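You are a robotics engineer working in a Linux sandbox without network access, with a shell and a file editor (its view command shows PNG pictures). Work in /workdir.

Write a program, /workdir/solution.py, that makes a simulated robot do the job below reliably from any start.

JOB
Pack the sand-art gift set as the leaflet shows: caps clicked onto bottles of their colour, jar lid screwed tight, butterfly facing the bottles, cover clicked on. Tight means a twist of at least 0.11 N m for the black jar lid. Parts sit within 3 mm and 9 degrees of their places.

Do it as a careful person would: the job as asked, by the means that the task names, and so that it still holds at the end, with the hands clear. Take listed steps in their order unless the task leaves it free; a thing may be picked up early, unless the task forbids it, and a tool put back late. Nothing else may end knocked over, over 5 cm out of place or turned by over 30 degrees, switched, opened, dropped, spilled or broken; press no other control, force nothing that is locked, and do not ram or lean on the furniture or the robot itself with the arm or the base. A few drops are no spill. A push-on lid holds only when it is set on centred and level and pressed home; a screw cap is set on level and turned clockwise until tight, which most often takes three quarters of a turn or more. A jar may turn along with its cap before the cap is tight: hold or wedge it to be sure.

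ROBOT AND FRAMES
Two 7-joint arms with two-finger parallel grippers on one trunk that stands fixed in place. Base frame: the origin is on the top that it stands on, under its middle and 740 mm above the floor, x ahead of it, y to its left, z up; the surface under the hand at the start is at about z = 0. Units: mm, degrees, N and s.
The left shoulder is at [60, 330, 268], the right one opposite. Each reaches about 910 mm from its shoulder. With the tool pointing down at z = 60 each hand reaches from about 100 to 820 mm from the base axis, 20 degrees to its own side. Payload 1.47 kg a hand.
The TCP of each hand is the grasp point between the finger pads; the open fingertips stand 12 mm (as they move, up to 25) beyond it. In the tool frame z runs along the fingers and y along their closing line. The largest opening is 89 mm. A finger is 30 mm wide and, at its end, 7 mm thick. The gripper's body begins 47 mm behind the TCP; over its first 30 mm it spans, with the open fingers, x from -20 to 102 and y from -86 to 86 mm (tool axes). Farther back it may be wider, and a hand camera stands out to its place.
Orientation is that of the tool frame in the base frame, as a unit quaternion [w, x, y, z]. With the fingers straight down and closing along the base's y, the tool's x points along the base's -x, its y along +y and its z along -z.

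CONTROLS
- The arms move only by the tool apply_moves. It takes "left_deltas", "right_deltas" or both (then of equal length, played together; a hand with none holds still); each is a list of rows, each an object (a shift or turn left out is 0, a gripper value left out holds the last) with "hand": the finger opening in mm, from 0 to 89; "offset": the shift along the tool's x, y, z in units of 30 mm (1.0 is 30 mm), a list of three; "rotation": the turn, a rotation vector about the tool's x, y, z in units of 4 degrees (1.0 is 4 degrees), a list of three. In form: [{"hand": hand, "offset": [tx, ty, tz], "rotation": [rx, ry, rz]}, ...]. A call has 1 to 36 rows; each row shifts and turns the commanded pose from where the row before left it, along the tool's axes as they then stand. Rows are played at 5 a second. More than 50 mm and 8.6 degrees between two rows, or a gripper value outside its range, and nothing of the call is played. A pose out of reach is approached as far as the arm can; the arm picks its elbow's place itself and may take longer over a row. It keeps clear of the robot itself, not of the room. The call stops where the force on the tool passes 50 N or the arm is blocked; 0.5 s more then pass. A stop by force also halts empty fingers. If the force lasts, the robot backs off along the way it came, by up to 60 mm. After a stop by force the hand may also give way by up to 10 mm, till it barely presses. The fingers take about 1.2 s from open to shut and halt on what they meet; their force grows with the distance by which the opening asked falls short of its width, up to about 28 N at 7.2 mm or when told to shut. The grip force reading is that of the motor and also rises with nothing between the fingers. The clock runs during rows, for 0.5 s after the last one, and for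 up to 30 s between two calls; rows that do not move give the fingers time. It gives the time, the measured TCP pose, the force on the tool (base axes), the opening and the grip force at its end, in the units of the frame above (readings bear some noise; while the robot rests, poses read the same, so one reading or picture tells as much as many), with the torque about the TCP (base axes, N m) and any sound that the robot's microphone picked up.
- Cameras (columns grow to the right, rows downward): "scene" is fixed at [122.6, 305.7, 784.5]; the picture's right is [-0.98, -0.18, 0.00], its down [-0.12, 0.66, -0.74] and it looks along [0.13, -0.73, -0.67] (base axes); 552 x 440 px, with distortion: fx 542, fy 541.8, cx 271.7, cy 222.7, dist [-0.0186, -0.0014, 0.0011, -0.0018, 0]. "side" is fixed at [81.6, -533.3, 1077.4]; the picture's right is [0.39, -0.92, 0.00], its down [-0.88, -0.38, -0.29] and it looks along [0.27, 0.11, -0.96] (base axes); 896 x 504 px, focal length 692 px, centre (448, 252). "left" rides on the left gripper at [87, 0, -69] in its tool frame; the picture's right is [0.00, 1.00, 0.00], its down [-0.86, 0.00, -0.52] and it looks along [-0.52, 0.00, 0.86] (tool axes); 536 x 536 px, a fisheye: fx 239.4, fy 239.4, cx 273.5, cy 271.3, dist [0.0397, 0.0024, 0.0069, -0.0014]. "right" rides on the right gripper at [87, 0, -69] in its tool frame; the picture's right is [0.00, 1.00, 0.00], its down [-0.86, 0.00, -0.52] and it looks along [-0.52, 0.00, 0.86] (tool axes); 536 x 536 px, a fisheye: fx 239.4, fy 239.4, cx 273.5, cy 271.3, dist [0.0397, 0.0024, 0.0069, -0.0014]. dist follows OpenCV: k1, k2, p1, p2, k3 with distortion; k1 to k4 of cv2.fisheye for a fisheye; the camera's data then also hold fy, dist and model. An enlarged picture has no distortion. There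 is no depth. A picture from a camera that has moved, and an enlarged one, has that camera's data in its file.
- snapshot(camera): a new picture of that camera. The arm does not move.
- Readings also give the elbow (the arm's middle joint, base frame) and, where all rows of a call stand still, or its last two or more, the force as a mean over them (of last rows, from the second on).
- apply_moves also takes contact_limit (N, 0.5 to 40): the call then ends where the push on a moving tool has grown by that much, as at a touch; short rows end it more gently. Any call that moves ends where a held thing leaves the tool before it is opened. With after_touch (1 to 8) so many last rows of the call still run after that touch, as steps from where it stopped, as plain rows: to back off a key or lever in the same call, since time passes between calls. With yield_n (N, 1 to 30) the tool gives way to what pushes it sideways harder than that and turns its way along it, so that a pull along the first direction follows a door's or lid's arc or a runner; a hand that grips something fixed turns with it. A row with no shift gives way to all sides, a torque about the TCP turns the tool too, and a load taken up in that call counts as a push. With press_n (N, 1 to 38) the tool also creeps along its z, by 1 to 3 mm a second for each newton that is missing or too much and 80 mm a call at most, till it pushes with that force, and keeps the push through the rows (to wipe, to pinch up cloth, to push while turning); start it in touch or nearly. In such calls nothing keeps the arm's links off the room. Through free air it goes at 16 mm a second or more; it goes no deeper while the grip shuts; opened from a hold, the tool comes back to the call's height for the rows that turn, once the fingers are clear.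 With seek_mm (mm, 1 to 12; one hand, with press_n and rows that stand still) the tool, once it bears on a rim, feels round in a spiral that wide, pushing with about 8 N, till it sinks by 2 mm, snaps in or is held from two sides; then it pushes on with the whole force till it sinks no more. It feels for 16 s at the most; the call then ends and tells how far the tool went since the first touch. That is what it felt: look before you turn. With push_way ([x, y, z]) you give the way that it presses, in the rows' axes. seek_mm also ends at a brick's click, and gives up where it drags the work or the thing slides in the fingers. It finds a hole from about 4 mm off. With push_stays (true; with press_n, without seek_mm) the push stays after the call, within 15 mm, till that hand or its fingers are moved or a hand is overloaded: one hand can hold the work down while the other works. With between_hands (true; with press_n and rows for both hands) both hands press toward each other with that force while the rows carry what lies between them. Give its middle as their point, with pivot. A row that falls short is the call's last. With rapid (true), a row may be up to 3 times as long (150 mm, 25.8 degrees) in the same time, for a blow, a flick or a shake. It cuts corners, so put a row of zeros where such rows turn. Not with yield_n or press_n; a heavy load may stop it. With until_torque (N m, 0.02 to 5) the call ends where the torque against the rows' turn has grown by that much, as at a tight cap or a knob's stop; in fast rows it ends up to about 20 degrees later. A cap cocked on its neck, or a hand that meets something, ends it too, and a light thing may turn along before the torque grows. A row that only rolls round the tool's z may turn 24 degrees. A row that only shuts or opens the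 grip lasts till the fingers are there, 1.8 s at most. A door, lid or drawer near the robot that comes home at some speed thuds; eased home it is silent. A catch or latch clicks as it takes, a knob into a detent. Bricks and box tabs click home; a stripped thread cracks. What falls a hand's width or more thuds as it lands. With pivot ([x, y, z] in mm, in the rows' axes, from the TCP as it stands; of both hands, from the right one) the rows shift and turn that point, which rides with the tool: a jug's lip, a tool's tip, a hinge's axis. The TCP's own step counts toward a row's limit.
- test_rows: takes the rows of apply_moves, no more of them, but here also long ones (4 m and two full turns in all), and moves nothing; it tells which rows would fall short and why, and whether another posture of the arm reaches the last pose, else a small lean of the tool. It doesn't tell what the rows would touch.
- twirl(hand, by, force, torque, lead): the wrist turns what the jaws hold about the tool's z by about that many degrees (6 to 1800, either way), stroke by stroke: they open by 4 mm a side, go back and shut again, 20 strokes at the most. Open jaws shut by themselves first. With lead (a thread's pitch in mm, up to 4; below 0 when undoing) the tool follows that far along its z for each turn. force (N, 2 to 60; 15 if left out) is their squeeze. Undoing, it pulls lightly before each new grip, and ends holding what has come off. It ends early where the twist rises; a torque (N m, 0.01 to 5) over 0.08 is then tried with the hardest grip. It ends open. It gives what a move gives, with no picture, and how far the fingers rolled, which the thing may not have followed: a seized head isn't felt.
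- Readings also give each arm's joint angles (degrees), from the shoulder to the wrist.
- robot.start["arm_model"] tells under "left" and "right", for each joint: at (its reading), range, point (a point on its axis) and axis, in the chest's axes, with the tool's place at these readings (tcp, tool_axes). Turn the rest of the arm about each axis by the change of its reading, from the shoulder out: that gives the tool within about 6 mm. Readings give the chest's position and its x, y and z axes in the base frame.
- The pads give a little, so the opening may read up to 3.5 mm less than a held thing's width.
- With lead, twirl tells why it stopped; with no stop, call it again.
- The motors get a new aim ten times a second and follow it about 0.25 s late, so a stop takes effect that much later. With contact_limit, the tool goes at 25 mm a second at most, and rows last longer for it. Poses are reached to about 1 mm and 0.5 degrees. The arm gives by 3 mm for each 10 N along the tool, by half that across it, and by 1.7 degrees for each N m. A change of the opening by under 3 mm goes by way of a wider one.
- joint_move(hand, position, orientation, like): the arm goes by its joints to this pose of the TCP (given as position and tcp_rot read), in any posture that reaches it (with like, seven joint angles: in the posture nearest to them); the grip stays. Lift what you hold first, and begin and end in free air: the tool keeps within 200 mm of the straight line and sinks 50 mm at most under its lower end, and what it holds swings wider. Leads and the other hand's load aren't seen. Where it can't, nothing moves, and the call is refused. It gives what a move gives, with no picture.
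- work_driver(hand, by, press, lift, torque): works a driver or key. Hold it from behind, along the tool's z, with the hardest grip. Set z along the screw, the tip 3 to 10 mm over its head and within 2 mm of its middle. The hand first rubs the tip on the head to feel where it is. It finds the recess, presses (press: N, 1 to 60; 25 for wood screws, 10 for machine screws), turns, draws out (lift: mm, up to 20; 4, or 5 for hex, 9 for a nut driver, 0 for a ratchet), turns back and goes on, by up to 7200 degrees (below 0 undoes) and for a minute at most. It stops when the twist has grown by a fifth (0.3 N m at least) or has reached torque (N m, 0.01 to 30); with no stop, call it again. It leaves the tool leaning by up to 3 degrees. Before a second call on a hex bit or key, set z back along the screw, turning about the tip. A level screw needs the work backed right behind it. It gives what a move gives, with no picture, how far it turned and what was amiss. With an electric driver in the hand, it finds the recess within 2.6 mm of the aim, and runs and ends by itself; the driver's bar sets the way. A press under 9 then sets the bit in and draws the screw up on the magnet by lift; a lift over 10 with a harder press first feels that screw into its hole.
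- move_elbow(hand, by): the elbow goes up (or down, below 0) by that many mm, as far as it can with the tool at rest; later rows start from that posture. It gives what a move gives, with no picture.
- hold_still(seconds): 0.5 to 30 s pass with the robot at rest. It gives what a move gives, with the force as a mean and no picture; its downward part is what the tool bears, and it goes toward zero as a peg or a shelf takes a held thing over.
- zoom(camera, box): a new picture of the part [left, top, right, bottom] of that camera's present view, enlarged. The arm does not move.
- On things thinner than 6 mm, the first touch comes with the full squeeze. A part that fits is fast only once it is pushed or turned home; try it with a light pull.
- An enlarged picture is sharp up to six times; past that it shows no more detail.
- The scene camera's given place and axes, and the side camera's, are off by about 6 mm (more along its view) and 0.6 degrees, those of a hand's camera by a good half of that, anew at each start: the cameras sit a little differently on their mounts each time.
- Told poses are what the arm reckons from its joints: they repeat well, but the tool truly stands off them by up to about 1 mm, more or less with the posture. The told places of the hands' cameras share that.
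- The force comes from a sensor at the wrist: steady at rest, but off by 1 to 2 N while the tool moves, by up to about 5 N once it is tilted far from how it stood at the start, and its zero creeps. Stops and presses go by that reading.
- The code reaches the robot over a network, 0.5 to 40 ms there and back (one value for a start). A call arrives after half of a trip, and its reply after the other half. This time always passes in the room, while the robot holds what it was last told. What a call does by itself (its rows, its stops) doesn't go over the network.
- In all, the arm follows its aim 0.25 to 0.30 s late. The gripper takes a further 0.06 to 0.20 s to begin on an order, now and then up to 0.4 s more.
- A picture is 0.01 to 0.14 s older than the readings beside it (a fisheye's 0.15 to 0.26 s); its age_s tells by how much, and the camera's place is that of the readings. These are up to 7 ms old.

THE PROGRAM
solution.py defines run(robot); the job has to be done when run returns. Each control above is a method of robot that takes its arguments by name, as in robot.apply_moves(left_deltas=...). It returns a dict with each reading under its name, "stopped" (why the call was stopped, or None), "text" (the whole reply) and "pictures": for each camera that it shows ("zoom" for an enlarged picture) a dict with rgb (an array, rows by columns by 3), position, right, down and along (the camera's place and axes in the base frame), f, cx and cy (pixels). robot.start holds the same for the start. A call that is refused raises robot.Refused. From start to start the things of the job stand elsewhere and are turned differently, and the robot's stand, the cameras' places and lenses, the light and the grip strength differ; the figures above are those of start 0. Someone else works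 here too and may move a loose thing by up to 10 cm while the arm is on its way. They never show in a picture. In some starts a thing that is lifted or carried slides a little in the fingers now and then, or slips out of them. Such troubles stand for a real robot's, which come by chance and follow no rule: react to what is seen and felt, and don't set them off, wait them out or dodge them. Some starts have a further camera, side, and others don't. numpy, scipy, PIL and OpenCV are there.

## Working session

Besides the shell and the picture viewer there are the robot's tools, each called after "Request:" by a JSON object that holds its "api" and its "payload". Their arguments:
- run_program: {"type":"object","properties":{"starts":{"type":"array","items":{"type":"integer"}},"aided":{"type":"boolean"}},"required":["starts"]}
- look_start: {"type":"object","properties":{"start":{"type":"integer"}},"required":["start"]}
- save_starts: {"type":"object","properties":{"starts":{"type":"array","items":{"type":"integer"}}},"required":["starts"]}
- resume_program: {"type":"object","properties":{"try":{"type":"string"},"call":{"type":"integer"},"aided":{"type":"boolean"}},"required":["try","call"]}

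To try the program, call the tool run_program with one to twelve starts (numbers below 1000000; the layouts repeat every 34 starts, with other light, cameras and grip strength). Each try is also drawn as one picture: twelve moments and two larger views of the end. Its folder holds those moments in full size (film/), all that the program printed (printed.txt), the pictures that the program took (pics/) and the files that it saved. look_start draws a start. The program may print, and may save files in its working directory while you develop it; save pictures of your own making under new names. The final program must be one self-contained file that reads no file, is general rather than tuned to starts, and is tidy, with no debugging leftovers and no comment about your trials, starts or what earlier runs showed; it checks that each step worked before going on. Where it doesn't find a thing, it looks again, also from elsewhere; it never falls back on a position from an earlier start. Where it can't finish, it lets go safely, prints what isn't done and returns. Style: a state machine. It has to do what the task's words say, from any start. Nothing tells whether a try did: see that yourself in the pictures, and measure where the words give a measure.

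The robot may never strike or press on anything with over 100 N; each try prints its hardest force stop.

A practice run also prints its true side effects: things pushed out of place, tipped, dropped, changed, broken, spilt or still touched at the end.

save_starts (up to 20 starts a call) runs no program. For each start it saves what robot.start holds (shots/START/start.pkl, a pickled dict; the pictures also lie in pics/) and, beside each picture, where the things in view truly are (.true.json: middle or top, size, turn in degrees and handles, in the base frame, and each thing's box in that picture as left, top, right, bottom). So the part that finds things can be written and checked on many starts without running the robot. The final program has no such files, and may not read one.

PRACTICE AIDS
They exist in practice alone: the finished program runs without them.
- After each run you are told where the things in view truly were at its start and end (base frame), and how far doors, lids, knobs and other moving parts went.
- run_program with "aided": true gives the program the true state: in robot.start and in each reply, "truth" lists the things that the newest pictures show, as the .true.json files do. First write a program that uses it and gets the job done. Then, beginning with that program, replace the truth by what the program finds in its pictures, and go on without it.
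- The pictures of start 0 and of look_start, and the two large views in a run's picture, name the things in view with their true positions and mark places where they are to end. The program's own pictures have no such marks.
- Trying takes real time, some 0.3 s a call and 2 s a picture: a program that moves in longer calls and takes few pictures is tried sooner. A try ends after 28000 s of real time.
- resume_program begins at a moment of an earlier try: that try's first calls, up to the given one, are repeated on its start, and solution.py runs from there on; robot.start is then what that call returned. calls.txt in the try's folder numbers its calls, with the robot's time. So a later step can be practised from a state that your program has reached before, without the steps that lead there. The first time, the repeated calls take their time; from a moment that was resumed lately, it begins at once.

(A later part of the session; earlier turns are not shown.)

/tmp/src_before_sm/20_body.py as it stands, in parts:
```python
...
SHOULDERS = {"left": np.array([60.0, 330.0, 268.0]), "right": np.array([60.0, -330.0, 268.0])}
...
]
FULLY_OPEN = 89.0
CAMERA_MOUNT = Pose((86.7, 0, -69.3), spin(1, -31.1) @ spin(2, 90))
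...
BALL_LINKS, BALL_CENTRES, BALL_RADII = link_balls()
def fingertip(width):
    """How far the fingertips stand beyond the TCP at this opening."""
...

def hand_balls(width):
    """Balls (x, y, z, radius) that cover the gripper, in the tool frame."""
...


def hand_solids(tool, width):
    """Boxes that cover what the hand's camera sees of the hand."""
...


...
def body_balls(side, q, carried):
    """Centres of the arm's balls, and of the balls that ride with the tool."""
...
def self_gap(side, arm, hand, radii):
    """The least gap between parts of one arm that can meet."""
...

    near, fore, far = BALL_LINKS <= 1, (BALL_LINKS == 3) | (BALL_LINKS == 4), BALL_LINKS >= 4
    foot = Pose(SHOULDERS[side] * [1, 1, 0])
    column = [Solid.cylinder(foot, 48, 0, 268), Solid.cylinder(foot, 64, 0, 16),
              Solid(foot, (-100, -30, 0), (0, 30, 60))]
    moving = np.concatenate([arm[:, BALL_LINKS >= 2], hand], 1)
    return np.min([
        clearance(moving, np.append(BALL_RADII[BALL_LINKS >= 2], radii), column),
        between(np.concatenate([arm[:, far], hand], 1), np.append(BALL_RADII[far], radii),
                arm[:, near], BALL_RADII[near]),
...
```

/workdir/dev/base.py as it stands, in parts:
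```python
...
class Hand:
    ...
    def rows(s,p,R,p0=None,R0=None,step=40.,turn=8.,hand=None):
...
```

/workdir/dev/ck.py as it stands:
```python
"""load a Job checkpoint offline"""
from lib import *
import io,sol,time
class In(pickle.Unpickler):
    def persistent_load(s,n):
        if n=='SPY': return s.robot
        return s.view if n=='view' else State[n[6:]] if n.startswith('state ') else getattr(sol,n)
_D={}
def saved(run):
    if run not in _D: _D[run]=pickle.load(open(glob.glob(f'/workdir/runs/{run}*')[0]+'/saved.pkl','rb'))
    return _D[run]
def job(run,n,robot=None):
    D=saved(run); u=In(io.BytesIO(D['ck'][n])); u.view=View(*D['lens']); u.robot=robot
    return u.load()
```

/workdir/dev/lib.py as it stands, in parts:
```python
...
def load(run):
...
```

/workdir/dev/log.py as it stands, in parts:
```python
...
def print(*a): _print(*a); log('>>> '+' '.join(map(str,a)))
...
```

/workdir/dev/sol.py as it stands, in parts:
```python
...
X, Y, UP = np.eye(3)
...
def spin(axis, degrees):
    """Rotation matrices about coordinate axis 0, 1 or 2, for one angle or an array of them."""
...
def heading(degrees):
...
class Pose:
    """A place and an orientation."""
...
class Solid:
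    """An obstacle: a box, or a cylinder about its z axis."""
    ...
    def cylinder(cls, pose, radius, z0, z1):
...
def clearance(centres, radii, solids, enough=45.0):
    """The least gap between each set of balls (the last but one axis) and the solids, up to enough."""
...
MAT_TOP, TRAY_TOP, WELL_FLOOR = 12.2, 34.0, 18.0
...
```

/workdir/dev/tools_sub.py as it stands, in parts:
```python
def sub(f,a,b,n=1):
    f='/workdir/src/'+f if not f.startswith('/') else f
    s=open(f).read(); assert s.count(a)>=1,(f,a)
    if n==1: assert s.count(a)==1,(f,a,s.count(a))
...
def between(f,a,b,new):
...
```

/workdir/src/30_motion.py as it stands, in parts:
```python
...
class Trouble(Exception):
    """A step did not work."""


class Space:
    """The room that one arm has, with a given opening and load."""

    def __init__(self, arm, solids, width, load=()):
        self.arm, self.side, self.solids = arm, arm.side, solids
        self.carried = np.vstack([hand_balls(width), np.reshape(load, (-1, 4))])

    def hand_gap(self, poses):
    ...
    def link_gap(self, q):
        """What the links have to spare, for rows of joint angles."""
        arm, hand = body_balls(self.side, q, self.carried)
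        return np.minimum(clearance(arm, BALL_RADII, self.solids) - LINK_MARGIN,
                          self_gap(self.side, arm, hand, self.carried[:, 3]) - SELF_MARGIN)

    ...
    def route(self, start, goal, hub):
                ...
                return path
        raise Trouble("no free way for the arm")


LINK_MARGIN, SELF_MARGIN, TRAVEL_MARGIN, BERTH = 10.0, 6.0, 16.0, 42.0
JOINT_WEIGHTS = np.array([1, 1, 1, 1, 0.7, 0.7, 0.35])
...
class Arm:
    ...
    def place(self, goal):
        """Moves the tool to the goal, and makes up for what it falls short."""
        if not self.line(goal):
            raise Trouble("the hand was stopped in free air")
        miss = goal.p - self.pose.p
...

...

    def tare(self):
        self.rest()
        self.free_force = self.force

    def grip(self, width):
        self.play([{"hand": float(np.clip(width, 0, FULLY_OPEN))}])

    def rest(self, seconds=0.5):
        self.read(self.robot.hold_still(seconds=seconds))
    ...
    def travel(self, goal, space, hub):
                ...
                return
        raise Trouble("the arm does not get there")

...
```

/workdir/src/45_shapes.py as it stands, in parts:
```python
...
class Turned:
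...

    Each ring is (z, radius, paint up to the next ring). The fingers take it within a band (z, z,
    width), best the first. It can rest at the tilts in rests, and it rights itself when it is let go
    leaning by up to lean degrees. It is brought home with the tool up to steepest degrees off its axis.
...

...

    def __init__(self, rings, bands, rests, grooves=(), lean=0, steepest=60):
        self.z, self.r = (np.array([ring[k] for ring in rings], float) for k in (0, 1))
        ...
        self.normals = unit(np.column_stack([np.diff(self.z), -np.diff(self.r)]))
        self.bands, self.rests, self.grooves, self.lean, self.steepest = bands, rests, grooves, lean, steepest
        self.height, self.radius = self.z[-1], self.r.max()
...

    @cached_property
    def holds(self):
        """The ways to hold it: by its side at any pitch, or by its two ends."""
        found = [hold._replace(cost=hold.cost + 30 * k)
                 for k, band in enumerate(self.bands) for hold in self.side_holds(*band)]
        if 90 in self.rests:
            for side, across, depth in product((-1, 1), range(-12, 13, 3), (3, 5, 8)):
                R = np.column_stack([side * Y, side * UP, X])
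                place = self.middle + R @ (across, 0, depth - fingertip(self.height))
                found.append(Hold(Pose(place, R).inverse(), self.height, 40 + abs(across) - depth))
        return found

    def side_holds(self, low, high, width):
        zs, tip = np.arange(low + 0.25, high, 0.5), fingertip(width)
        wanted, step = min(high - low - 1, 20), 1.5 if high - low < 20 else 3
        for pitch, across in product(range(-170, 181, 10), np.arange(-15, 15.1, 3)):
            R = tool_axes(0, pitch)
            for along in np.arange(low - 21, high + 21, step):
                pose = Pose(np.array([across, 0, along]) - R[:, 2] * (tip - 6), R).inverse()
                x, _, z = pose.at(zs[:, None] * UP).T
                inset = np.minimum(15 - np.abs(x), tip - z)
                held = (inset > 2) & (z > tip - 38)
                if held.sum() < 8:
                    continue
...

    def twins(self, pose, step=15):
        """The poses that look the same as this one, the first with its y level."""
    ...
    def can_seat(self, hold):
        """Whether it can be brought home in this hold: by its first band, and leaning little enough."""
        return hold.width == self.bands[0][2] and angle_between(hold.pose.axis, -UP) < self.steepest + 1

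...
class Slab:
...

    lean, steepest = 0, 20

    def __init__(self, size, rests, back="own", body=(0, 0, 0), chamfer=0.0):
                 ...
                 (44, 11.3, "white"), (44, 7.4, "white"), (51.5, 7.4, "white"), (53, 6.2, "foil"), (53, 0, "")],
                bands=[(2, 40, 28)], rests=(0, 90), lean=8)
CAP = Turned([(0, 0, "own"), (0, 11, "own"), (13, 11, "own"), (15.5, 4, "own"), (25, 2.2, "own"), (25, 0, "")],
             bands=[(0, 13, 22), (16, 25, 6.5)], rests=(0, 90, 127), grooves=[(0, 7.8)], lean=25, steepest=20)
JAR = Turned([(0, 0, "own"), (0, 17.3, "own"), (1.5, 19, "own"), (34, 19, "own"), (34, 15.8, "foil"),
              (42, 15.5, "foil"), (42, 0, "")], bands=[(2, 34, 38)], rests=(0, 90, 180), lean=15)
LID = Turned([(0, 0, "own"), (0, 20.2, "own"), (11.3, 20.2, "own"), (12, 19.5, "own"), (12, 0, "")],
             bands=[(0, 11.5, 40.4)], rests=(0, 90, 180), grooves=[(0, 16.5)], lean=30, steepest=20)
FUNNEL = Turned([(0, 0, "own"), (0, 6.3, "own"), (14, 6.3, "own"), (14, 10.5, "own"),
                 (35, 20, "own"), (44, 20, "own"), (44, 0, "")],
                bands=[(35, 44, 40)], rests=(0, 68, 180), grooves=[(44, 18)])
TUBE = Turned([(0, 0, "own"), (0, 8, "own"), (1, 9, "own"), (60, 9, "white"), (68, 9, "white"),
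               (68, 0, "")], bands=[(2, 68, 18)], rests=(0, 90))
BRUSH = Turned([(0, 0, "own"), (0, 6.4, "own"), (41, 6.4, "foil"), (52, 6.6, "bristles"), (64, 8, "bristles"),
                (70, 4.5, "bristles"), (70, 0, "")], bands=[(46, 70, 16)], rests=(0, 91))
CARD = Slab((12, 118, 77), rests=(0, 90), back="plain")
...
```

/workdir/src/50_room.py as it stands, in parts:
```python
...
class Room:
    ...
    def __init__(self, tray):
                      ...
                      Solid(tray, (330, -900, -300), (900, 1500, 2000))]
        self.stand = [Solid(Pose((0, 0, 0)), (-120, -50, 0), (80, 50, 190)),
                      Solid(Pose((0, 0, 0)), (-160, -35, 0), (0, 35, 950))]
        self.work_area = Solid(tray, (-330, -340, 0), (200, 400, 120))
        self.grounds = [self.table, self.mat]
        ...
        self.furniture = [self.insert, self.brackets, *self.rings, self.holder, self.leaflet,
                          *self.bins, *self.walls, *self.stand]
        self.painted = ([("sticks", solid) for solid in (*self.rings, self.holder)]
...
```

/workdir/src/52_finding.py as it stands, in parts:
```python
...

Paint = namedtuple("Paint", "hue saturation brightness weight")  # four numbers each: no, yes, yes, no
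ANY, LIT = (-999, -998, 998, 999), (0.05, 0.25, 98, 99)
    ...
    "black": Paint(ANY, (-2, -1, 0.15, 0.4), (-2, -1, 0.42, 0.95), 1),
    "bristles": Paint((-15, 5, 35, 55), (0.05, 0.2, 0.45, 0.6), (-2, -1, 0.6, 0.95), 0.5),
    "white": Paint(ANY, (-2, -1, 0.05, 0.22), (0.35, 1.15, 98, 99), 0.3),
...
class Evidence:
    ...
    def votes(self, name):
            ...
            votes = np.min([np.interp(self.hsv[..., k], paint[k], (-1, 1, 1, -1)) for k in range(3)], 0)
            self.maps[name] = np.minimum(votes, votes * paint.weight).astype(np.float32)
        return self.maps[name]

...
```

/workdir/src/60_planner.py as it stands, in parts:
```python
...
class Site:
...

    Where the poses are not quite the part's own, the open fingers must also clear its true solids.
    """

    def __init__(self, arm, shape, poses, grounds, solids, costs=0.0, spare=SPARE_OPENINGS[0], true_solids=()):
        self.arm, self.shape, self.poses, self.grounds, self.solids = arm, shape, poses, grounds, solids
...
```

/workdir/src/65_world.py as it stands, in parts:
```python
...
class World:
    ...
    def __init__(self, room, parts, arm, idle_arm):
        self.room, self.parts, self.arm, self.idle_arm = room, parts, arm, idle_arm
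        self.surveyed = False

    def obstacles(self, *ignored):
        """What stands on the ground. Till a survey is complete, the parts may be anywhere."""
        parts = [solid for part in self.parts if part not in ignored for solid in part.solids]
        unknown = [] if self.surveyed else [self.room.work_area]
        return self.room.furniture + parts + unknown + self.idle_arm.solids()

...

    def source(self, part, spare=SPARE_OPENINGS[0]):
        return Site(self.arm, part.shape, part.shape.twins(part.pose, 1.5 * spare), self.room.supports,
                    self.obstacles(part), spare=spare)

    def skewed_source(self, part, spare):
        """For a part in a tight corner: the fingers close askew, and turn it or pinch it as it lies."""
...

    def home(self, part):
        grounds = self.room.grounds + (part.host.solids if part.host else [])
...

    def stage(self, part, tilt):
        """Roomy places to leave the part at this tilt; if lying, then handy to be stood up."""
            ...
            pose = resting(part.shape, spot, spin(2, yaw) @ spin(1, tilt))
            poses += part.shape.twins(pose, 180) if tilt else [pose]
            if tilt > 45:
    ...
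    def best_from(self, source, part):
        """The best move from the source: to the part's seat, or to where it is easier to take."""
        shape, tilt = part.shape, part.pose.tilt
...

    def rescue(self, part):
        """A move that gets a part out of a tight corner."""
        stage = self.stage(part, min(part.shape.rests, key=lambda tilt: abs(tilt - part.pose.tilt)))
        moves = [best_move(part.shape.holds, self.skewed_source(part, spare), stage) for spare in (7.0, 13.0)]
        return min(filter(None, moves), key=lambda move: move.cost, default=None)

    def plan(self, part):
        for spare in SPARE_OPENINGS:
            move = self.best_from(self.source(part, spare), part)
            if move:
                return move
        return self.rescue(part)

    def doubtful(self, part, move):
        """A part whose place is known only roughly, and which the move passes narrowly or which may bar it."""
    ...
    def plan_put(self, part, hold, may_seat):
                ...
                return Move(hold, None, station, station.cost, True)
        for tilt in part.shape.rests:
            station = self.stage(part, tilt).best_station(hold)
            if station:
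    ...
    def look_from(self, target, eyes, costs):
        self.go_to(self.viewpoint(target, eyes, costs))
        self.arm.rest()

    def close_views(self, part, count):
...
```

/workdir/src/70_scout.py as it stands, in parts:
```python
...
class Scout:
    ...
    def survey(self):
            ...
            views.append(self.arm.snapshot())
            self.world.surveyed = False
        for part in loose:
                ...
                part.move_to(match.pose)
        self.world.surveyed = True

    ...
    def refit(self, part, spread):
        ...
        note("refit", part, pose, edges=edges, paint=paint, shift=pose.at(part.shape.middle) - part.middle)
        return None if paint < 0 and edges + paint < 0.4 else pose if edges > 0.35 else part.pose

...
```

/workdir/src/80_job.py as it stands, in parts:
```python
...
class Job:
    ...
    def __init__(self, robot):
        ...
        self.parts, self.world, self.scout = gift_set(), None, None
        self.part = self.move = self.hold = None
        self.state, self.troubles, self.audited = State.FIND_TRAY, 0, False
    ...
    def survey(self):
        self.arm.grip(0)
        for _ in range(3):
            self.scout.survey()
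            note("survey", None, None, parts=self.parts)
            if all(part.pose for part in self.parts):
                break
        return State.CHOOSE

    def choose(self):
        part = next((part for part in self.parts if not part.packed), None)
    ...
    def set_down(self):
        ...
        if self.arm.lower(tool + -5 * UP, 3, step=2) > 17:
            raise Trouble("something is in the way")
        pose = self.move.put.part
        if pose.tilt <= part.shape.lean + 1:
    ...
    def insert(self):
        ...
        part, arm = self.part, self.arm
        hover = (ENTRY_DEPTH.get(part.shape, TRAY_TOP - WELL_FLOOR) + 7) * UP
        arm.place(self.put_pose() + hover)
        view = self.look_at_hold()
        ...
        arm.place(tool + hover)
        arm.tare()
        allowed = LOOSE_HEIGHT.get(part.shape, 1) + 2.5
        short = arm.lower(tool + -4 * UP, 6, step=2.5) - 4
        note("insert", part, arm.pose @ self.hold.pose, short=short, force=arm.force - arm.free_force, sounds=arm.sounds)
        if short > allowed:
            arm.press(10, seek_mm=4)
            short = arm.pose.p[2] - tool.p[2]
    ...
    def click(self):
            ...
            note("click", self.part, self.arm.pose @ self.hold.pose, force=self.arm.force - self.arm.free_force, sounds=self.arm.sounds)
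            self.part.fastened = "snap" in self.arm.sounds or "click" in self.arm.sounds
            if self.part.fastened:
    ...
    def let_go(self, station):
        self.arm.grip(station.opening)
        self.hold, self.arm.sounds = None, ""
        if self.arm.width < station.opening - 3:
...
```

```bash
cd /workdir/dev; python3 - <<'E'
from tools_sub import *
between('20_body.py','def hand_balls(width):','def hand_solids','''def knuckle_at(width):
    return np.array([0, np.interp(width, [0, 25, 50, 89], [43, 54, 65, 78]),
                     np.interp(width, [0, 25, 50, 89], [-42, -48, -54, -68])])


def hand_balls(width):
    """Balls (x, y, z, radius) that cover the gripper closely, in the tool frame."""
    tip, half, knuckle = fingertip(width), width / 2, knuckle_at(width)
    pin = np.array([0, half + 9, tip - 47])
    finger = [(x, half + 3.5, tip - z, 3.5) for x in (-12, -4, 4, 12) for z in (3.3, 11, 20, 34)]
    finger += [(x, half + y, tip - 0.3, 0.3) for x in (-14.7, 14.7) for y in (0.3, 6.7)]
    finger += [(x, half + 7, tip - z, 6) for x in (-3, 3) for z in (16, 30)]
    finger += [(*(pin + x * X), 10) for x in (-5, 5)] + [(*(pin + knuckle) / 2, 10), (*knuckle, 11)]
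    side = finger + [(x, y, -55, 10) for x in (-11, 21) for y in (14, 42)]
    side += [(4, 22, -88, 31), (0, 12, -125, 38), (-46, 7, -91, 12), (-46, 7, -110, 12)]
    middle = [(0, 0, -160, 39), (0, -42, -165, 12), (91, 0, -82, 21), (68, 0, -101, 9), (50, 0, -112, 9)]
    side = np.array(side, float)
    return np.vstack([side, side * [1, -1, 1, 1], middle])


def guard_balls(width):
    """The coarser balls that the robot keeps clear of its own body."""
    tip, half = fingertip(width), width / 2
    side = np.array([(0, half - 3, tip - 16, 26), (0, half + 11, tip - 40, 21), (*knuckle_at(width), 13), (7, 19, -86, 46)])
    return np.vstack([side, side * [1, -1, 1, 1], (93, 0, -85, 22), (-42, 0, -100, 16), (0, 0, -150, 42)])


''')
between('20_body.py','    near, fore, far =',None,'''    near, fore, far = BALL_LINKS <= 1, (BALL_LINKS == 3) | (BALL_LINKS == 4), BALL_LINKS >= 4
    column = COLUMN_BALLS[None, :, :3] + SHOULDERS[side] * [1, 1, 0]
    outer, outer_radii = np.concatenate([arm[:, far], hand], 1), np.append(BALL_RADII[far], radii)
    return np.min([between(outer, outer_radii, column, COLUMN_BALLS[:, 3]),
                   between(outer, outer_radii, arm[:, near], BALL_RADII[near]),
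                   clearance(hand, radii, TRUNK),
                   between(hand, radii, arm[:, fore], BALL_RADII[fore])], 0)
''')
sub('20_body.py','FULLY_OPEN = 89.0','''COLUMN_BALLS = np.array([  # from the table up to a shoulder
    (21, 0, 27, 58), (12, 0, 68, 66), (3, 0, 143, 63), (0, 0, 189, 58), (0, 0, 261, 58), (-60, 0, 25, 48)], float)
TRUNK = [Solid(Pose((0, 0, 0)), (-120, -50, 0), (80, 50, 190)), Solid(Pose((0, 0, 0)), (-160, -35, 0), (0, 35, 950))]
FULLY_OPEN = 89.0''')
sub('50_room.py','''        self.stand = [Solid(Pose((0, 0, 0)), (-120, -50, 0), (80, 50, 190)),
                      Solid(Pose((0, 0, 0)), (-160, -35, 0), (0, 35, 950))]
''','')
sub('50_room.py','*self.stand','*TRUNK',2)
sub('30_motion.py','''        self.carried = np.vstack([hand_balls(width), np.reshape(load, (-1, 4))])
''','''        self.carried, self.guard = (np.vstack([balls(width), np.reshape(load, (-1, 4))])
                                    for balls in (hand_balls, guard_balls))
''')
sub('30_motion.py','''        arm, hand = body_balls(self.side, q, self.carried)
        return np.minimum(clearance(arm, BALL_RADII, self.solids) - LINK_MARGIN,
                          self_gap(self.side, arm, hand, self.carried[:, 3]) - SELF_MARGIN)''','''        arm, hand = body_balls(self.side, q, self.guard)
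        return np.minimum(clearance(arm, BALL_RADII, self.solids) - LINK_MARGIN,
                          self_gap(self.side, arm, hand, self.guard[:, 3]) - SELF_MARGIN)''')
sub('30_motion.py','= 10.0, 6.0, 16.0, 42.0','= 10.0, 4.0, 16.0, 42.0')
E
python3 build.py; cat > r3.py <<'E'
from ck import *
out=pickle.load(open('/workdir/runs/035_start145/rows.pkl','rb'))
ok=np.array(['no clear posture' not in o[4] for o in out]); G=[]
def between(a, ra, b, rb): return (np.linalg.norm(a[:,None]-b,axis=2)-ra[:,None]-rb).min()
for w,p,R,q,t in out:
    g=guard_balls(w); arm,hand=body_balls('right',np.array(q),g); a,h=arm[0],hand[0]
    col=COLUMN_BALLS[:,:3]+[60,-330,0]; far=BALL_LINKS>=4; near=BALL_LINKS<=1; fore=(BALL_LINKS==3)|(BALL_LINKS==4)
    G.append([between(h,g[:,3],col,COLUMN_BALLS[:,3]),between(a[far],BALL_RADII[far],col,COLUMN_BALLS[:,3]),between(h,g[:,3],a[near],BALL_RADII[near]),between(a[far],BALL_RADII[far],a[near],BALL_RADII[near]),clearance(hand,g[:,3],TRUNK,99.)[0],between(h,g[:,3],a[fore],BALL_RADII[fore])])
G=np.array(G); print('lowest among ok',np.percentile(G[ok],[0,1,5],axis=0).round(0))
for i in np.nonzero(~ok&(G.min(1)>2))[0]: print(np.round(out[i][1]),G[i].round(),np.round(out[i][3]))
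print('ok trunk',np.sort(G[ok,4])[:30].round())
E
python3 r3.py
```

```text
lowest among ok [[ -5.   7.   1.   9. -50.  57.]
 [  1.  24.  17.  23. -24.  70.]
 [  4.  31.  29.  29.   6.  77.]]
[ 127. -422.   97.] [ 2. 67. 69. 60. 99. 85.] [-50. -50. -28. 175.  -9.  75.  46.]
[ 192. -292.  116.] [ 6. 38. 42. 38. 99. 78.] [ 54. -92. -43. 180. -42.  96. 114.]
[ 188. -240.  108.] [ 3. 52. 33. 52. 99. 85.] [  63.  -62.  -22.  178.  -27.   73. -138.]
[  60. -225.   72.] [  5. 120.  40.  58.  30.  85.] [ 59. -11.  48. 161.  -1.  74. 170.]
[  86. -218.   96.] [ 16. 133.  90.  91.  16.  82.] [ 68.  -2.  38. 155. -13.  84.  94.]
[  60. -231.  112.] [  9. 103.  19.  89.  54.  82.] [  92.  -27.   13.  165.   -2.   82. -150.]
[  89. -423.  124.] [ 4. 69. 17. 71. 99. 81.] [ -57.  -54.  -28.  172.  -12.   86. -130.]
[ 131. -425.   70.] [ 4. 35. 64. 37. 99. 78.] [  2. -78. -57. 180. -54.  94. -46.]
[  82. -196.  117.] [ 8. 60. 53. 31. 94. 84.] [120. -32.  36. 175. -19.  78. -66.]
[  69. -195.  123.] [28. 38. 37. 38. 31. 76.] [125. -96. -40. 180. -40.  98.  42.]
[  74. -194.   87.] [ 6. 39. 47. 40. 77. 82.] [ 123.  -73.  -46.  179.  -43.   83. -114.]
ok trunk [-50. -40. -39. -37. -36. -35. -35. -32. -31. -30. -25. -24. -24. -24. -24. -23. -22. -21. -20. -19. -19. -19. -17. -15. -12. -11. -10. -10.  -9.  -8.]
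```

```bash
cd /workdir/dev; python3 - <<'E'
from tools_sub import *
sub('20_body.py','''                   clearance(hand, radii, TRUNK),
''','')
sub('30_motion.py','= 10.0, 4.0, 16.0, 42.0','= 10.0, 5.0, 16.0, 42.0')
# --- shapes: one band, pinches
sub('45_shapes.py','''The fingers take it within a band (z, z,
    width), best the first. It can''','''The fingers take it within a band (z, z,
    width). It can''')
sub('45_shapes.py','def __init__(self, rings, bands, rests','def __init__(self, rings, band, rests')
sub('45_shapes.py','self.bands, self.rests, self.grooves, self.lean, self.steepest = bands, rests','self.band, self.rests, self.grooves, self.lean, self.steepest = band, rests')
sub('45_shapes.py','''        found = [hold._replace(cost=hold.cost + 30 * k)
                 for k, band in enumerate(self.bands) for hold in self.side_holds(*band)]
''','''        found = list(self.side_holds(*self.band))
''')
sub('45_shapes.py','''    def twins(self, pose, step=15):''','''    @cached_property
    def pinches(self):
        """Ways to pinch it between any two spots that face each other, askew too."""
        lengths = np.append(0, np.cumsum(np.hypot(np.diff(self.z), np.diff(self.r))))
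        z, r = (np.interp(np.union1d(lengths, np.arange(0, lengths[-1], 1.5)), lengths, a) for a in (self.z, self.r))
        surface = (r[:, None, None] * heading(np.arange(0, 360, 7.5)) + z[:, None, None] * UP).reshape(-1, 3)
        found = []
        for skew, pitch in product(range(-90, 91, 10), range(0, 360, 15)):
            R = spin(1, pitch) @ spin(0, skew)
            x, y, z = R @ surface.T
            for across, tip in product(np.arange(x.min() - 9, x.max() + 9, 4), z.min() + np.arange(4, 26, 2)):
                inset = np.minimum(15 - np.abs(x - across), tip - z)
                low, high = y[inset > -1].min(initial=99), y[inset > -1].max(initial=-99)
                a, b = (inset > 1.5) & (y < low + 0.9), (inset > 1.5) & (y > high - 0.9)
                if a.any() and b.any() and 10 < high - low < 72:
                    width = np.round(high - low)
                    slant = np.hypot(x[a, None] - x[b], z[a, None] - z[b]).min() / width
                    if slant < 0.4:
                        found.append(Hold(Pose((-across, -(low + high) / 2, fingertip(width) - tip), R), width,
                                          120 * slant + 12 * max(6 - min(inset[a].max(), inset[b].max()), 0)))
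        return found

    def twins(self, pose, step=15):''')
sub('45_shapes.py','''by its first band, and leaning little enough."""
        return hold.width == self.bands[0][2] and''','''by its band, and leaning little enough."""
        return hold.width == self.band[2] and''')
sub('45_shapes.py','bands=[(2, 40, 28)]','band=(2, 40, 28)')
sub('45_shapes.py','bands=[(0, 13, 22), (16, 25, 6.5)]','band=(0, 13, 22)')
sub('45_shapes.py','bands=[(2, 34, 38)]','band=(2, 34, 38)')
sub('45_shapes.py','bands=[(0, 11.5, 40.4)]','band=(0, 11.5, 40.4)')
sub('45_shapes.py','bands=[(35, 44, 40)]','band=(35, 44, 40)')
sub('45_shapes.py','bands=[(2, 68, 18)]','band=(2, 68, 18)')
sub('45_shapes.py','bands=[(46, 70, 16)]','band=(46, 70, 16)')
sub('45_shapes.py','    lean, steepest = 0, 20\n','    lean, steepest, pinches = 0, 20, ()\n')
sub('45_shapes.py','LID = Turned([(0, 0, "own"), (0, 20.2, "own"), (11.3, 20.2, "own"), (12, 19.5, "own")','LID = Turned([(0, 0, "own"), (0, 20.2, "own"), (11.3, 20.2, "own"), (12, 19.5, "gloss")')
# --- paints
sub('52_finding.py','''Paint = namedtuple("Paint", "hue saturation brightness weight")  # four numbers each: no, yes, yes, no''','''# Hue, saturation and brightness are four numbers each: no, yes, yes, no. A paint may also look like its sheen.
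Paint = namedtuple("Paint", "hue saturation brightness weight sheen", defaults=[None])''')
sub('52_finding.py','''    "bristles": Paint''','''    "gloss": Paint(ANY, (-2, -1, 0.15, 0.4), (-2, -1, 0.42, 0.95), 1, "grey"),
    "grey": Paint(ANY, (-2, -1, 0.15, 0.4), (-2, -1, 0.8, 1.6), 0),
    "bristles": Paint''')
sub('52_finding.py','''            self.maps[name] = np.minimum(votes, votes * paint.weight).astype(np.float32)
''','''            votes = np.minimum(votes, votes * paint.weight).astype(np.float32)
            self.maps[name] = np.maximum(votes, self.votes(paint.sheen)) if paint.sheen else votes
''')
# --- planner
sub('60_planner.py','''    Where the poses are not quite the part's own, the open fingers must also clear its true solids.
''','''    With a pinch, the open fingers must also be seen to clear the part's own solids.
''')
sub('60_planner.py','true_solids','own_solids',9)
between('65_world.py','    def skewed_source(','    def home(','')
sub('65_world.py','''    def source(self, part, spare=SPARE_OPENINGS[0]):
        return Site(self.arm, part.shape, part.shape.twins(part.pose, 1.5 * spare), self.room.supports,
                    self.obstacles(part), spare=spare)''','''    def source(self, part, spare, own_solids=()):
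        return Site(self.arm, part.shape, part.shape.twins(part.pose, 1.5 * spare), self.room.supports,
                    self.obstacles(part), spare=spare, own_solids=own_solids)''')
sub('65_world.py','def stage(self, part, tilt):','def stage(self, part, tilt, roll_step=180):')
sub('65_world.py','poses += part.shape.twins(pose, 180) if','poses += part.shape.twins(pose, roll_step) if')
sub('65_world.py','''"""The best move from the source: to the part's seat, or to where it is easier to take."""''','''"""The best move from the source: to the part's seat, or to where it is easier to take."""''')
between('65_world.py','    def rescue(','    def doubtful(','''    def rescue(self, part):
        """A move that pinches a part to get it out of a tight corner."""
        tilt = min(part.shape.rests, key=lambda rest: abs(rest - part.pose.tilt))
        swept = [solid for depth in (0, 6, 12) for solid in part.shape.solids(part.pose + -depth * UP)]
        return best_move(part.shape.pinches, self.source(part, 8.0, swept), self.stage(part, tilt, 30))

    def plan(self, part):
        for spare in SPARE_OPENINGS:
            move = self.best_from(self.source(part, spare), part)
            if move:
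                return move
        return self.rescue(part) if part.shape.pinches else None

''')
sub('65_world.py','''        for tilt in part.shape.rests:
            station = self.stage(part, tilt).best_station(hold)''','''        for tilt in part.shape.rests:
            station = self.stage(part, tilt, 30).best_station(hold)''')
sub('65_world.py','''        self.go_to(self.viewpoint(target, eyes, costs))
        self.arm.rest()
''','''        for _ in range(3):
            try:
                self.go_to(self.viewpoint(target, eyes, costs))
                return self.arm.rest()
            except NoWay:
                self.arm.shunned.append(self.arm.goal)
        raise Trouble("no way to a place to look from")
''')
sub('30_motion.py','''    """A step did not work."""
''','''    """A step did not work."""


class NoWay(Trouble):
    """The arm cannot get to where it was sent."""
''')
sub('30_motion.py','raise Trouble("no free way for the arm")','raise NoWay("no free way for the arm")')
sub('30_motion.py','raise Trouble("the arm does not get there")','raise NoWay("the arm does not get there")')
sub('30_motion.py','''        if not self.line(goal):
            raise Trouble("the hand was stopped in free air")''','''        if not self.line(goal, contact_limit=10):
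            raise Trouble("the hand was stopped in free air")''')
sub('65_world.py','''        self.surveyed = False

    def obstacles(self, *ignored):
        """What stands on the ground. Till a survey is complete, the parts may be anywhere."""
        parts = [solid for part in self.parts if part not in ignored for solid in part.solids]
        unknown = [] if self.surveyed else [self.room.work_area]
        return self.room.furniture + parts + unknown + self.idle_arm.solids()''','''        self.unknown = [room.work_area]

    def obstacles(self, *ignored):
        """What stands on the ground, and the places where anything may be till a survey tells."""
        parts = [solid for part in self.parts if part not in ignored for solid in part.solids]
        return self.room.furniture + parts + self.unknown + self.idle_arm.solids()''')
sub('70_scout.py','self.world.surveyed = False','self.world.unknown = [room.work_area]')
sub('70_scout.py','self.world.surveyed = True','self.world.unknown = []')
sub('70_scout.py','return None if paint < 0 and edges + paint < 0.4 else','return None if paint < 0 and edges + paint / 2 < 0.4 else')
sub('80_job.py','''> 17:
            raise Trouble("something is in the way")''','''> 17:
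            self.world.unknown.append(Solid.cylinder(Pose(self.move.put.part.p * [1, 1, 0]), 15, 0, 25))
            raise Trouble("something is in the way")''')
sub('80_job.py','''        hover = (ENTRY_DEPTH.get(part.shape, TRAY_TOP - WELL_FLOOR) + 7) * UP
''','''        depth = ENTRY_DEPTH.get(part.shape, TRAY_TOP - WELL_FLOOR)
        hover = (depth + 7) * UP
''')
sub('80_job.py','''        if short > allowed:
            arm.press(10, seek_mm=4)''','''        if short > allowed and not arm.heard_click():
            arm.press(10, seek_mm=4)''')
sub('80_job.py','''        if short > allowed:
            raise Trouble("it does not go in")''','''        if short > max(allowed, depth - 7) and not arm.heard_click():
            raise Trouble("it does not go in")''')
sub('80_job.py','''"snap" in self.arm.sounds or "click" in self.arm.sounds''','self.arm.heard_click()')
sub('80_job.py','''        arm.tare()
        allowed''','''        arm.tare()
        allowed''')
sub('80_job.py','self.hold, self.arm.sounds = None, ""','self.hold = None')
sub('30_motion.py','''    def tare(self):
        self.rest()
        self.free_force = self.force
''','''    def tare(self):
        """Takes the force at rest as zero, and listens anew."""
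        self.rest()
        self.free_force, self.sounds = self.force, ""

    def heard_click(self):
        return "snap" in self.sounds or "click" in self.sounds
''')
E
grep -h -A1 -E 'in hand' ../runs/033*/log.txt | grep 'in hand' | awk '{print}' | sed 's/.*unmoved/unmoved/' | awk -F'[= ]' '{d=$4-$2; if (d>0.08) print d,$0}' | sort -n | tail -20; grep -h -A12 'CARRY cover' ../runs/03[0-3]*/log.txt ../runs/029*/log.txt| grep -E 'in hand|insert|click|seat' | cut -c1-170
```

```text
0.08 unmoved=0.85 share=0.93 x=[-1.44  0.4   0.22  4.55  0.05]
0.09 unmoved=0.41 share=0.50 x=[-3.78 -0.04 -0.03 -0.67  0.04]
0.09 unmoved=0.77 share=0.86 x=[-1.29  0.46 -0.07  3.73  0.03]
0.09 unmoved=0.77 share=0.86 x=[-1.7   0.11  0.34 -1.54  0.15]
0.09 unmoved=0.77 share=0.86 x=[-1.71  0.11  0.34 -1.83  0.15]
0.09 unmoved=0.77 share=0.86 x=[-2.38  0.4  -0.08  1.78  0.01]
0.09 unmoved=0.84 share=0.93 x=[ 0.31 -0.01 -0.07  2.6   0.09]
0.09 unmoved=0.91 share=1.00 x=[-0.01 -0.29 -0.11 -2.33 -0.03]
0.11 unmoved=0.76 share=0.87 x=[2.75 0.25 0.23 4.53 0.06]
0.12 unmoved=0.81 share=0.93 x=[ 4.31  0.17 -0.15  3.35 -0.03]
0.15 unmoved=0.72 share=0.87 x=[ 3.84  0.15 -0.08  0.83 -0.01]
0.16 unmoved=0.71 share=0.87 x=[ 3.87  0.16 -0.08  0.81 -0.01]
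0.2 unmoved=0.74 share=0.94 x=[ 3.78  0.17 -0.17 -0.76  0.09]
0.21 unmoved=0.31 share=0.52 x=[ 3.1   0.03 -0.01 -1.26  0.07]
0.21 unmoved=0.58 share=0.79 x=[ 1.65  0.04  0.22 14.15 -0.25]
0.21 unmoved=0.65 share=0.86 x=[ 0.2  -0.03 -0.18 12.14  0.21]
0.32 unmoved=0.55 share=0.87 x=[-3.57 -0.32 -0.12  3.21 -0.06]
0.36 unmoved=0.50 share=0.86 x=[2.72 0.29 0.21 4.5  0.05]
0.6 unmoved=0.36 share=0.96 x=[-4.25  0.35 -0.03  2.15 -0.02]
  in hand [ 416.4 -163.4  117.8] tilt 0 unmoved=0.82 share=0.85 x=[-1.02  0.07 -0.18  0.84 -0.02]
  in hand [ 416.4 -163.    41.1] tilt 0 unmoved=0.83 share=0.87 x=[-1.04  0.07 -0.18  1.1  -0.01]
  seat share=0.00 x=[0. 0.]
  insert [ 416.3 -163.4   18.1] tilt 0 short=0.22 force=[ 0.3  2.3 -1.2] sounds=snap
  click [ 416.4 -163.1   18.1] tilt 0 force=[-6.6 -1.9 13.6] sounds=snap
  in hand [ 415.9 -212.1  118.2] tilt 0 unmoved=0.84 share=0.87 x=[-1.    0.2   0.02  1.73 -0.  ]
  in hand [ 415.9 -213.4   41.1] tilt 0 unmoved=0.84 share=0.88 x=[-1.02  0.21  0.03  1.87 -0.03]
  seat share=0.00 x=[0. 0.]
  insert [ 416.5 -212.9   17.7] tilt 0 short=-0.32 force=[ 1.6  2.3 -1.3] sounds=snap
  click [ 416.6 -213.3   17.6] tilt 0 force=[-3.9  0.7 12.3] sounds=snap
  in hand [ 415.9 -211.6  118. ] tilt 0 unmoved=0.71 share=0.87 x=[ 3.87  0.16 -0.08  0.81 -0.01]
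  in hand [ 415.9 -212.    41. ] tilt 0 unmoved=0.72 share=0.87 x=[ 3.84  0.15 -0.08  0.83 -0.01]
  seat share=0.00 x=[0. 0.]
  insert [ 415.7 -212.6   23.9] tilt 0 short=5.96 force=[ 0.6  2.5 -0.9] sounds=snap
  in hand [415.2  27.7  63. ] tilt 0 unmoved=0.81 share=0.93 x=[ 4.31  0.17 -0.15  3.35 -0.03]
  in hand [415.5  26.   52.9] tilt 0 unmoved=0.74 share=0.94 x=[ 3.78  0.17 -0.17 -0.76  0.09]
  in hand [414.8  27.1  62.6] tilt 0 unmoved=0.84 share=0.93 x=[ 0.31 -0.01 -0.07  2.6   0.09]
  in hand [415.9  26.7  52.7] tilt 0 unmoved=0.83 share=0.83 x=[ 0.33 -0.08 -0.06 -1.41  0.1 ]
  plan move=c28 h0 w16 p0 t0/0 r18/10 lift40/100 open26 seat doubtful=None
  in hand [ 415.5 -213.   118. ] tilt 0 unmoved=0.84 share=0.87 x=[-0.43  0.32 -0.09  2.21 -0.01]
  in hand [ 416.3 -213.2   40.9] tilt 0 unmoved=0.84 share=0.86 x=[ 0.02  0.17 -0.08  2.71 -0.01]
  seat share=0.00 x=[0. 0.]
  insert [ 415.6 -213.2   17.8] tilt 0 short=-0.14 force=[0.3 0.3 0. ] sounds=
  click [ 416.5 -212.9   17.9] tilt 0 force=[-5.1 -1.1 14.4] sounds=
  click [ 416.7 -212.8   17.8] tilt 0 force=[-9.7 -2.1 23.2] sounds=
  click [ 416.9 -212.6   17.8] tilt 0 force=[-12.2  -5.1  30.1] sounds=
  click [ 417.  -212.8   17.7] tilt 0 force=[-18.1  -4.9  39.2] sounds=
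  in hand [ 416. -213.  118.] tilt 0 unmoved=0.84 share=0.87 x=[-0.19  0.32 -0.04  2.02 -0.  ]
  in hand [ 415.7 -212.9   41.2] tilt 0 unmoved=0.84 share=0.86 x=[-0.03  0.32 -0.05  2.84 -0.  ]
  seat share=0.00 x=[0. 0.]
  insert [ 416.9 -212.9   22.2] tilt 0 short=4.26 force=[-1.7  0.9  2. ] sounds=
  click [ 416.5 -212.9   20.8] tilt 1 force=[-6.8  2.9 14.3] sounds=
  click [ 417.  -212.3   20.7] tilt 1 force=[-10.8   0.7  23.8] sounds=
  click [ 417.3 -212.1   20.6] tilt 1 force=[-14.5  -0.6  30.2] sounds=
  click [ 417.8 -211.2   20.4] tilt 0 force=[-17.   -0.7  37.8] sounds=
  in hand [ 415.8 -213.   117.6] tilt 0 unmoved=0.78 share=0.86 x=[-1.42  0.43 -0.07  2.92  0.03]
  in hand [ 415.5 -212.9   40.7] tilt 0 unmoved=0.77 share=0.86 x=[-1.29  0.46 -0.07  3.73  0.03]
  seat share=0.00 x=[0. 0.]
  insert [ 416.  -213.5   18.7] tilt 0 short=0.76 force=[-0.3  0.   0.6] sounds=
  click [ 417.3 -213.1   18.8] tilt 0 force=[-3.5 -2.5 13.8] sounds=
  click [ 417.6 -213.    18.7] tilt 0 force=[-8.2 -4.  22.9] sounds=
  click [ 418.1 -212.9   18.7] tilt 0 force=[-11.8  -5.2  29.8] sounds=
  click [ 418.3 -212.6   18.6] tilt 0 force=[-14.5  -5.4  37.7] sounds=
  in hand [ 415.3 -212.8  118. ] tilt 0 unmoved=0.77 share=0.85 x=[-2.22  0.39 -0.09  2.31  0.01]
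  in hand [ 415.5 -212.8   40.5] tilt 0 unmoved=0.77 share=0.86 x=[-2.38  0.4  -0.08  1.78  0.01]
  seat share=0.00 x=[0. 0.]
  insert [ 415.6 -213.6   18.1] tilt 0 short=0.16 force=[0.2 0.  0.4] sounds=
  click [ 416.1 -213.5   18. ] tilt 0 force=[-5.6 -0.9 14.5] sounds=
  click [ 416.5 -213.6   17.8] tilt 0 force=[-9.3 -2.1 23. ] sounds=
  click [ 416.9 -213.4   17.8] tilt 0 force=[-12.1  -5.1  29.9] sounds=
  click [ 417.1 -213.2   17.8] tilt 0 force=[-16.8  -6.4  38.9] sounds=
  in hand [ 415.1 -213.   117.9] tilt 0 unmoved=0.80 share=0.85 x=[-1.19  0.45 -0.09  2.46  0.01]
  in hand [ 415.5 -212.9   40.5] tilt 0 unmoved=0.81 share=0.85 x=[-1.16  0.44 -0.09  2.55  0.  ]
  seat share=0.00 x=[0. 0.]
  insert [ 415.9 -213.7   18.9] tilt 0 short=0.96 force=[-0.2 -0.1  0.7] sounds=
  click [ 416.3 -213.7   18.8] tilt 0 force=[-5.4 -0.8 14.4] sounds=
  click [ 416.6 -213.4   19. ] tilt 0 force=[-8.2 -3.8 22.6] sounds=
  click [ 417.3 -213.2   19. ] tilt 0 force=[-12.4  -5.4  29.8] sounds=
  click [ 417.4 -213.    18.7] tilt 0 force=[-16.8  -6.6  38.5] sounds=
  in hand [ 415.6 -212.4  117.4] tilt 0 unmoved=0.79 share=0.87 x=[-1.13  0.46 -0.09  2.05  0.  ]
  in hand [ 416.4 -213.    40.6] tilt 0 unmoved=0.80 share=0.84 x=[-1.53  0.44 -0.09  0.08  0.  ]
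  seat share=0.00 x=[0. 0.]
  insert [ 415.9 -213.    19.1] tilt 0 short=1.16 force=[ 0.6 -0.2  0.7] sounds=
  click [ 415.9 -212.3   19.1] tilt 0 force=[-3.3 -2.5 13.8] sounds=
  click [ 416.7 -212.1   18.8] tilt 0 force=[-7.4 -3.7 22.3] sounds=
  click [ 417.2 -212.1   18.5] tilt 0 force=[-9.6 -3.5 28.8] sounds=
  click [ 417.6 -211.9   18.5] tilt 0 force=[-14.7  -5.4  37.8] sounds=
  in hand [ 415.7 -212.7  118.1] tilt 0 unmoved=0.82 share=0.84 x=[-0.82  0.54 -0.11  2.07  0.  ]
  in hand [ 415.9 -213.8   41.1] tilt 0 unmoved=0.81 share=0.85 x=[-1.    0.5  -0.1   0.92  0.  ]
  seat share=0.00 x=[0. 0.]
  insert [ 416.3 -211.6   22.1] tilt 0 short=4.16 force=[0.2 0.1 0.1] sounds=
  click [ 417.5 -211.5   21.3] tilt 0 force=[-2.  -2.2 15.2] sounds=
  click [ 418.6 -211.4   21.1] tilt 0 force=[-5.7  0.4 23.4] sounds=
  click [ 419.7 -211.2   20.9] tilt 0 force=[-6.4 -1.1 30.8] sounds=
  click [ 420.4 -210.8   20.8] tilt 0 force=[-10.   -2.8  37.3] sounds=
  in hand [ 416.1 -212.5  117.3] tilt 0 unmoved=0.84 share=0.85 x=[-0.71  0.25 -0.1   1.71 -0.06]
  in hand [ 416.4 -212.3   40.9] tilt 0 unmoved=0.84 share=0.86 x=[-0.83  0.24 -0.1   1.13 -0.05]
  seat share=0.00 x=[0. 0.]
  insert [ 415.7 -213.    21.7] tilt 0 short=3.76 force=[0.5 0.7 0.6] sounds=
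  click [ 417.2 -212.6   20.2] tilt 0 force=[-0.4 -1.  13.3] sounds=
  click [ 417.4 -212.6   20.2] tilt 0 force=[-5.1 -2.4 22.4] sounds=
  click [ 417.9 -212.6   20.1] tilt 0 force=[-9.  -3.5 30.9] sounds=
  click [ 418.8 -212.3   19.9] tilt 0 force=[-12.2  -3.9  38.7] sounds=
  in hand [ 415.1 -212.7  117.5] tilt 0 unmoved=0.85 share=0.88 x=[ 0.01  0.32 -0.04  1.59  0.07]
  in hand [ 416.4 -213.    41.4] tilt 0 unmoved=0.85 share=0.87 x=[-0.04  0.29 -0.04  1.15  0.06]
  seat share=0.00 x=[0. 0.]
  insert [ 416.1 -212.3   21. ] tilt 0 short=3.06 force=[ 0.8 -0.2  0.9] sounds=
  click [ 416.4 -212.4   20.5] tilt 0 force=[-3.2 -2.7 14.1] sounds=
  click [ 416.6 -212.3   20.4] tilt 0 force=[-7.6 -4.1 22.9] sounds=
  click [ 417.2 -212.2   20.4] tilt 0 force=[-11.5  -5.7  29.9] sounds=
  click [ 417.9 -212.1   20.5] tilt 0 force=[-14.   -5.4  37.5] sounds=
  in hand [ 415.5 -212.3  118. ] tilt 0 unmoved=0.81 share=0.86 x=[-1.85  0.36 -0.08  1.3  -0.  ]
  in hand [ 415.2 -212.8   40.6] tilt 0 unmoved=0.80 share=0.85 x=[-1.8   0.34 -0.08  1.56  0.01]
  seat share=0.00 x=[0. 0.]
  insert [ 415.9 -214.5   16.3] tilt 1 short=-1.64 force=[ 0.  -0.4  0.6] sounds=
  click [ 416.9 -213.7   15.4] tilt 1 force=[-4.8  2.1 13. ] sounds=
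  click [ 417.2 -213.4   15.4] tilt 1 force=[-7.9 -1.  21.6] sounds=
  click [ 418.  -213.1   15.5] tilt 0 force=[-11.8  -2.5  30.2] sounds=
  click [ 418.5 -212.6   15.4] tilt 0 force=[-15.4  -3.1  38.9] sounds=
  in hand [ 415.9 -212.6  117.4] tilt 0 unmoved=0.85 share=0.86 x=[ 0.08  0.35 -0.08  1.69  0.01]
  in hand [ 415.6 -212.6   41.1] tilt 0 unmoved=0.84 share=0.86 x=[ 0.08  0.33 -0.08  1.7   0.01]
  seat share=0.00 x=[0. 0.]
  insert [ 415.3 -212.8   22.8] tilt 0 short=4.86 force=[0.7 1.1 0.3] sounds=
  click [ 417.5 -212.5   20.7] tilt 0 force=[-1.8 -0.6 15.3] sounds=
  click [ 417.9 -212.3   20.7] tilt 0 force=[-5.  -1.8 21.9] sounds=
  click [ 418.4 -212.4   20.5] tilt 0 force=[-8.9 -2.9 30.6] sounds=
  click [ 419.1 -212.4   20.5] tilt 0 force=[-11.7  -3.1  37.8] sounds=
  in hand [ 415.5 -212.5  117.4] tilt 0 unmoved=0.85 share=0.86 x=[-0.35  0.23 -0.05  1.28  0.07]
  in hand [ 415.3 -212.8   40.5] tilt 0 unmoved=0.86 share=0.87 x=[-0.4   0.2  -0.05  0.8   0.07]
  seat share=0.00 x=[0. 0.]
  insert [ 415.2 -212.8   23.4] tilt 0 short=5.46 force=[ 0.1  0.  -0.2] sounds=
  click [ 417.6 -212.1   23.6] tilt 0 force=[-3.6  0.3 15.1] sounds=
  click [ 418.4 -211.8   23.6] tilt 0 force=[-5.8  0.4 22.7] sounds=
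  click [ 418.7 -212.1   23.7] tilt 0 force=[-9.4 -0.9 29.3] sounds=
  click [ 418.9 -211.8   23.6] tilt 0 force=[-14.1  -2.4  38.1] sounds=
  in hand [ 415.5 -213.   117.4] tilt 0 unmoved=0.85 share=0.86 x=[ 0.48  0.35 -0.11  1.42 -0.07]
  in hand [ 415.3 -213.2   41.2] tilt 0 unmoved=0.86 share=0.86 x=[ 0.35  0.34 -0.11  0.8  -0.05]
  seat share=0.00 x=[0. 0.]
  insert [ 415.6 -213.    22.6] tilt 0 short=4.66 force=[0.  0.  0.1] sounds=
  click [ 417.2 -212.6   20.5] tilt 1 force=[-2.   2.  15.7] sounds=
  click [ 417.4 -212.6   20.5] tilt 1 force=[-5.2  0.8 22.8] sounds=
  click [ 417.8 -212.4   20.4] tilt 0 force=[-8.6 -0.4 29.8] sounds=
  click [ 418.4 -212.    20.4] tilt 0 force=[-12.4  -2.1  38.2] sounds=
  in hand [ 415.3 -212.9  118. ] tilt 0 unmoved=0.84 share=0.86 x=[-0.59  0.15 -0.05  1.36  0.08]
  in hand [ 415.4 -213.    40.4] tilt 0 unmoved=0.84 share=0.84 x=[-0.45  0.12 -0.05  1.9   0.06]
  seat share=0.00 x=[0. 0.]
  insert [ 415.4 -212.4   23.6] tilt 0 short=5.66 force=[-0.2 -0.1  0.2] sounds=
  in hand [415.3 -18.1 111.9] tilt 0 unmoved=0.83 share=0.85 x=[-0.28  0.11 -0.1   1.91 -0.01]
  in hand [415.3 -18.  111.5] tilt 0 unmoved=0.83 share=0.76 x=[ 2.73 -0.04 -0.11 -1.14 -0.03]
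  in hand [370.7  -3.2  51.7] tilt 0 unmoved=0.55 share=0.87 x=[-3.57 -0.32 -0.12  3.21 -0.06]
  in hand [ 415.8 -313.2  118.6] tilt 0 unmoved=0.82 share=0.86 x=[-1.57  0.11  0.24  1.56  0.03]
  in hand [ 416.5 -313.3   41.2] tilt 0 unmoved=0.81 share=0.87 x=[-1.52  0.09  0.25  1.75  0.01]
  seat share=0.00 x=[0. 0.]
  insert [ 416.  -312.9   18.2] tilt 0 short=-0.03 force=[ 1.8  1.5 -1.8] sounds=snap
  click [ 416.4 -313.    18.1] tilt 0 force=[-6.   1.4 12.8] sounds=snap
  in hand [ 415.7 -412.5  118.4] tilt 0 unmoved=0.85 share=0.84 x=[ 1.46  0.15 -0.18  1.88 -0.02]
  in hand [ 415.8 -412.8   40.8] tilt 0 unmoved=0.83 share=0.83 x=[ 1.45  0.16 -0.18  1.71  0.  ]
  seat share=0.00 x=[0. 0.]
  insert [ 416.9 -412.7   20.4] tilt 0 short=2.12 force=[ 0.  -0.3  1.7] sounds=snap
  click [ 417.  -412.7   20.3] tilt 0 force=[-4.1  0.4 13.6] sounds=snap
  in hand [ 416.1 -313.3  117.8] tilt 0 unmoved=0.85 share=0.87 x=[-0.11  0.27 -0.07 -1.36 -0.  ]
  in hand [ 416.4 -313.    41.5] tilt 0 unmoved=0.88 share=0.89 x=[ 0.37  0.32 -0.08  1.38 -0.  ]
  seat share=0.00 x=[0. 0.]
  insert [ 417.2 -313.4   18.6] tilt 0 short=0.38 force=[2.7 1.  0.2] sounds=snap
  click [ 416.9 -313.3   18.5] tilt 0 force=[-3.4 -1.6 13.6] sounds=snap
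  in hand [ 416.1 -312.6  118.3] tilt 0 unmoved=0.81 share=0.82 x=[-0.86 -0.02  0.11 -1.98 -0.02]
  in hand [ 416.3 -312.5   41. ] tilt 0 unmoved=0.80 share=0.85 x=[-0.88  0.03  0.13 -1.96 -0.04]
  seat share=0.00 x=[0. 0.]
  insert [ 416.6 -312.4   18.4] tilt 0 short=0.37 force=[ 0.4  0.  -0.8] sounds=snap
  click [ 417.1 -312.6   18.4] tilt 0 force=[-6.9  2.5 13.7] sounds=snap
  in hand [ 416.8 -213.1  117.8] tilt 0 unmoved=0.82 share=0.85 x=[-0.24  0.21 -0.01  1.45  0.  ]
  in hand [ 417.1 -213.5   40.8] tilt 0 unmoved=0.85 share=0.89 x=[-0.27  0.21 -0.02  1.58 -0.  ]
  seat share=0.00 x=[0. 0.]
  insert [ 416.9 -211.9   18.4] tilt 0 short=0.30 force=[-0.3  0.  -0.7] sounds=snap
  click [ 417.2 -211.8   18.4] tilt 0 force=[-5.2 -1.1 12.8] sounds=snap
```

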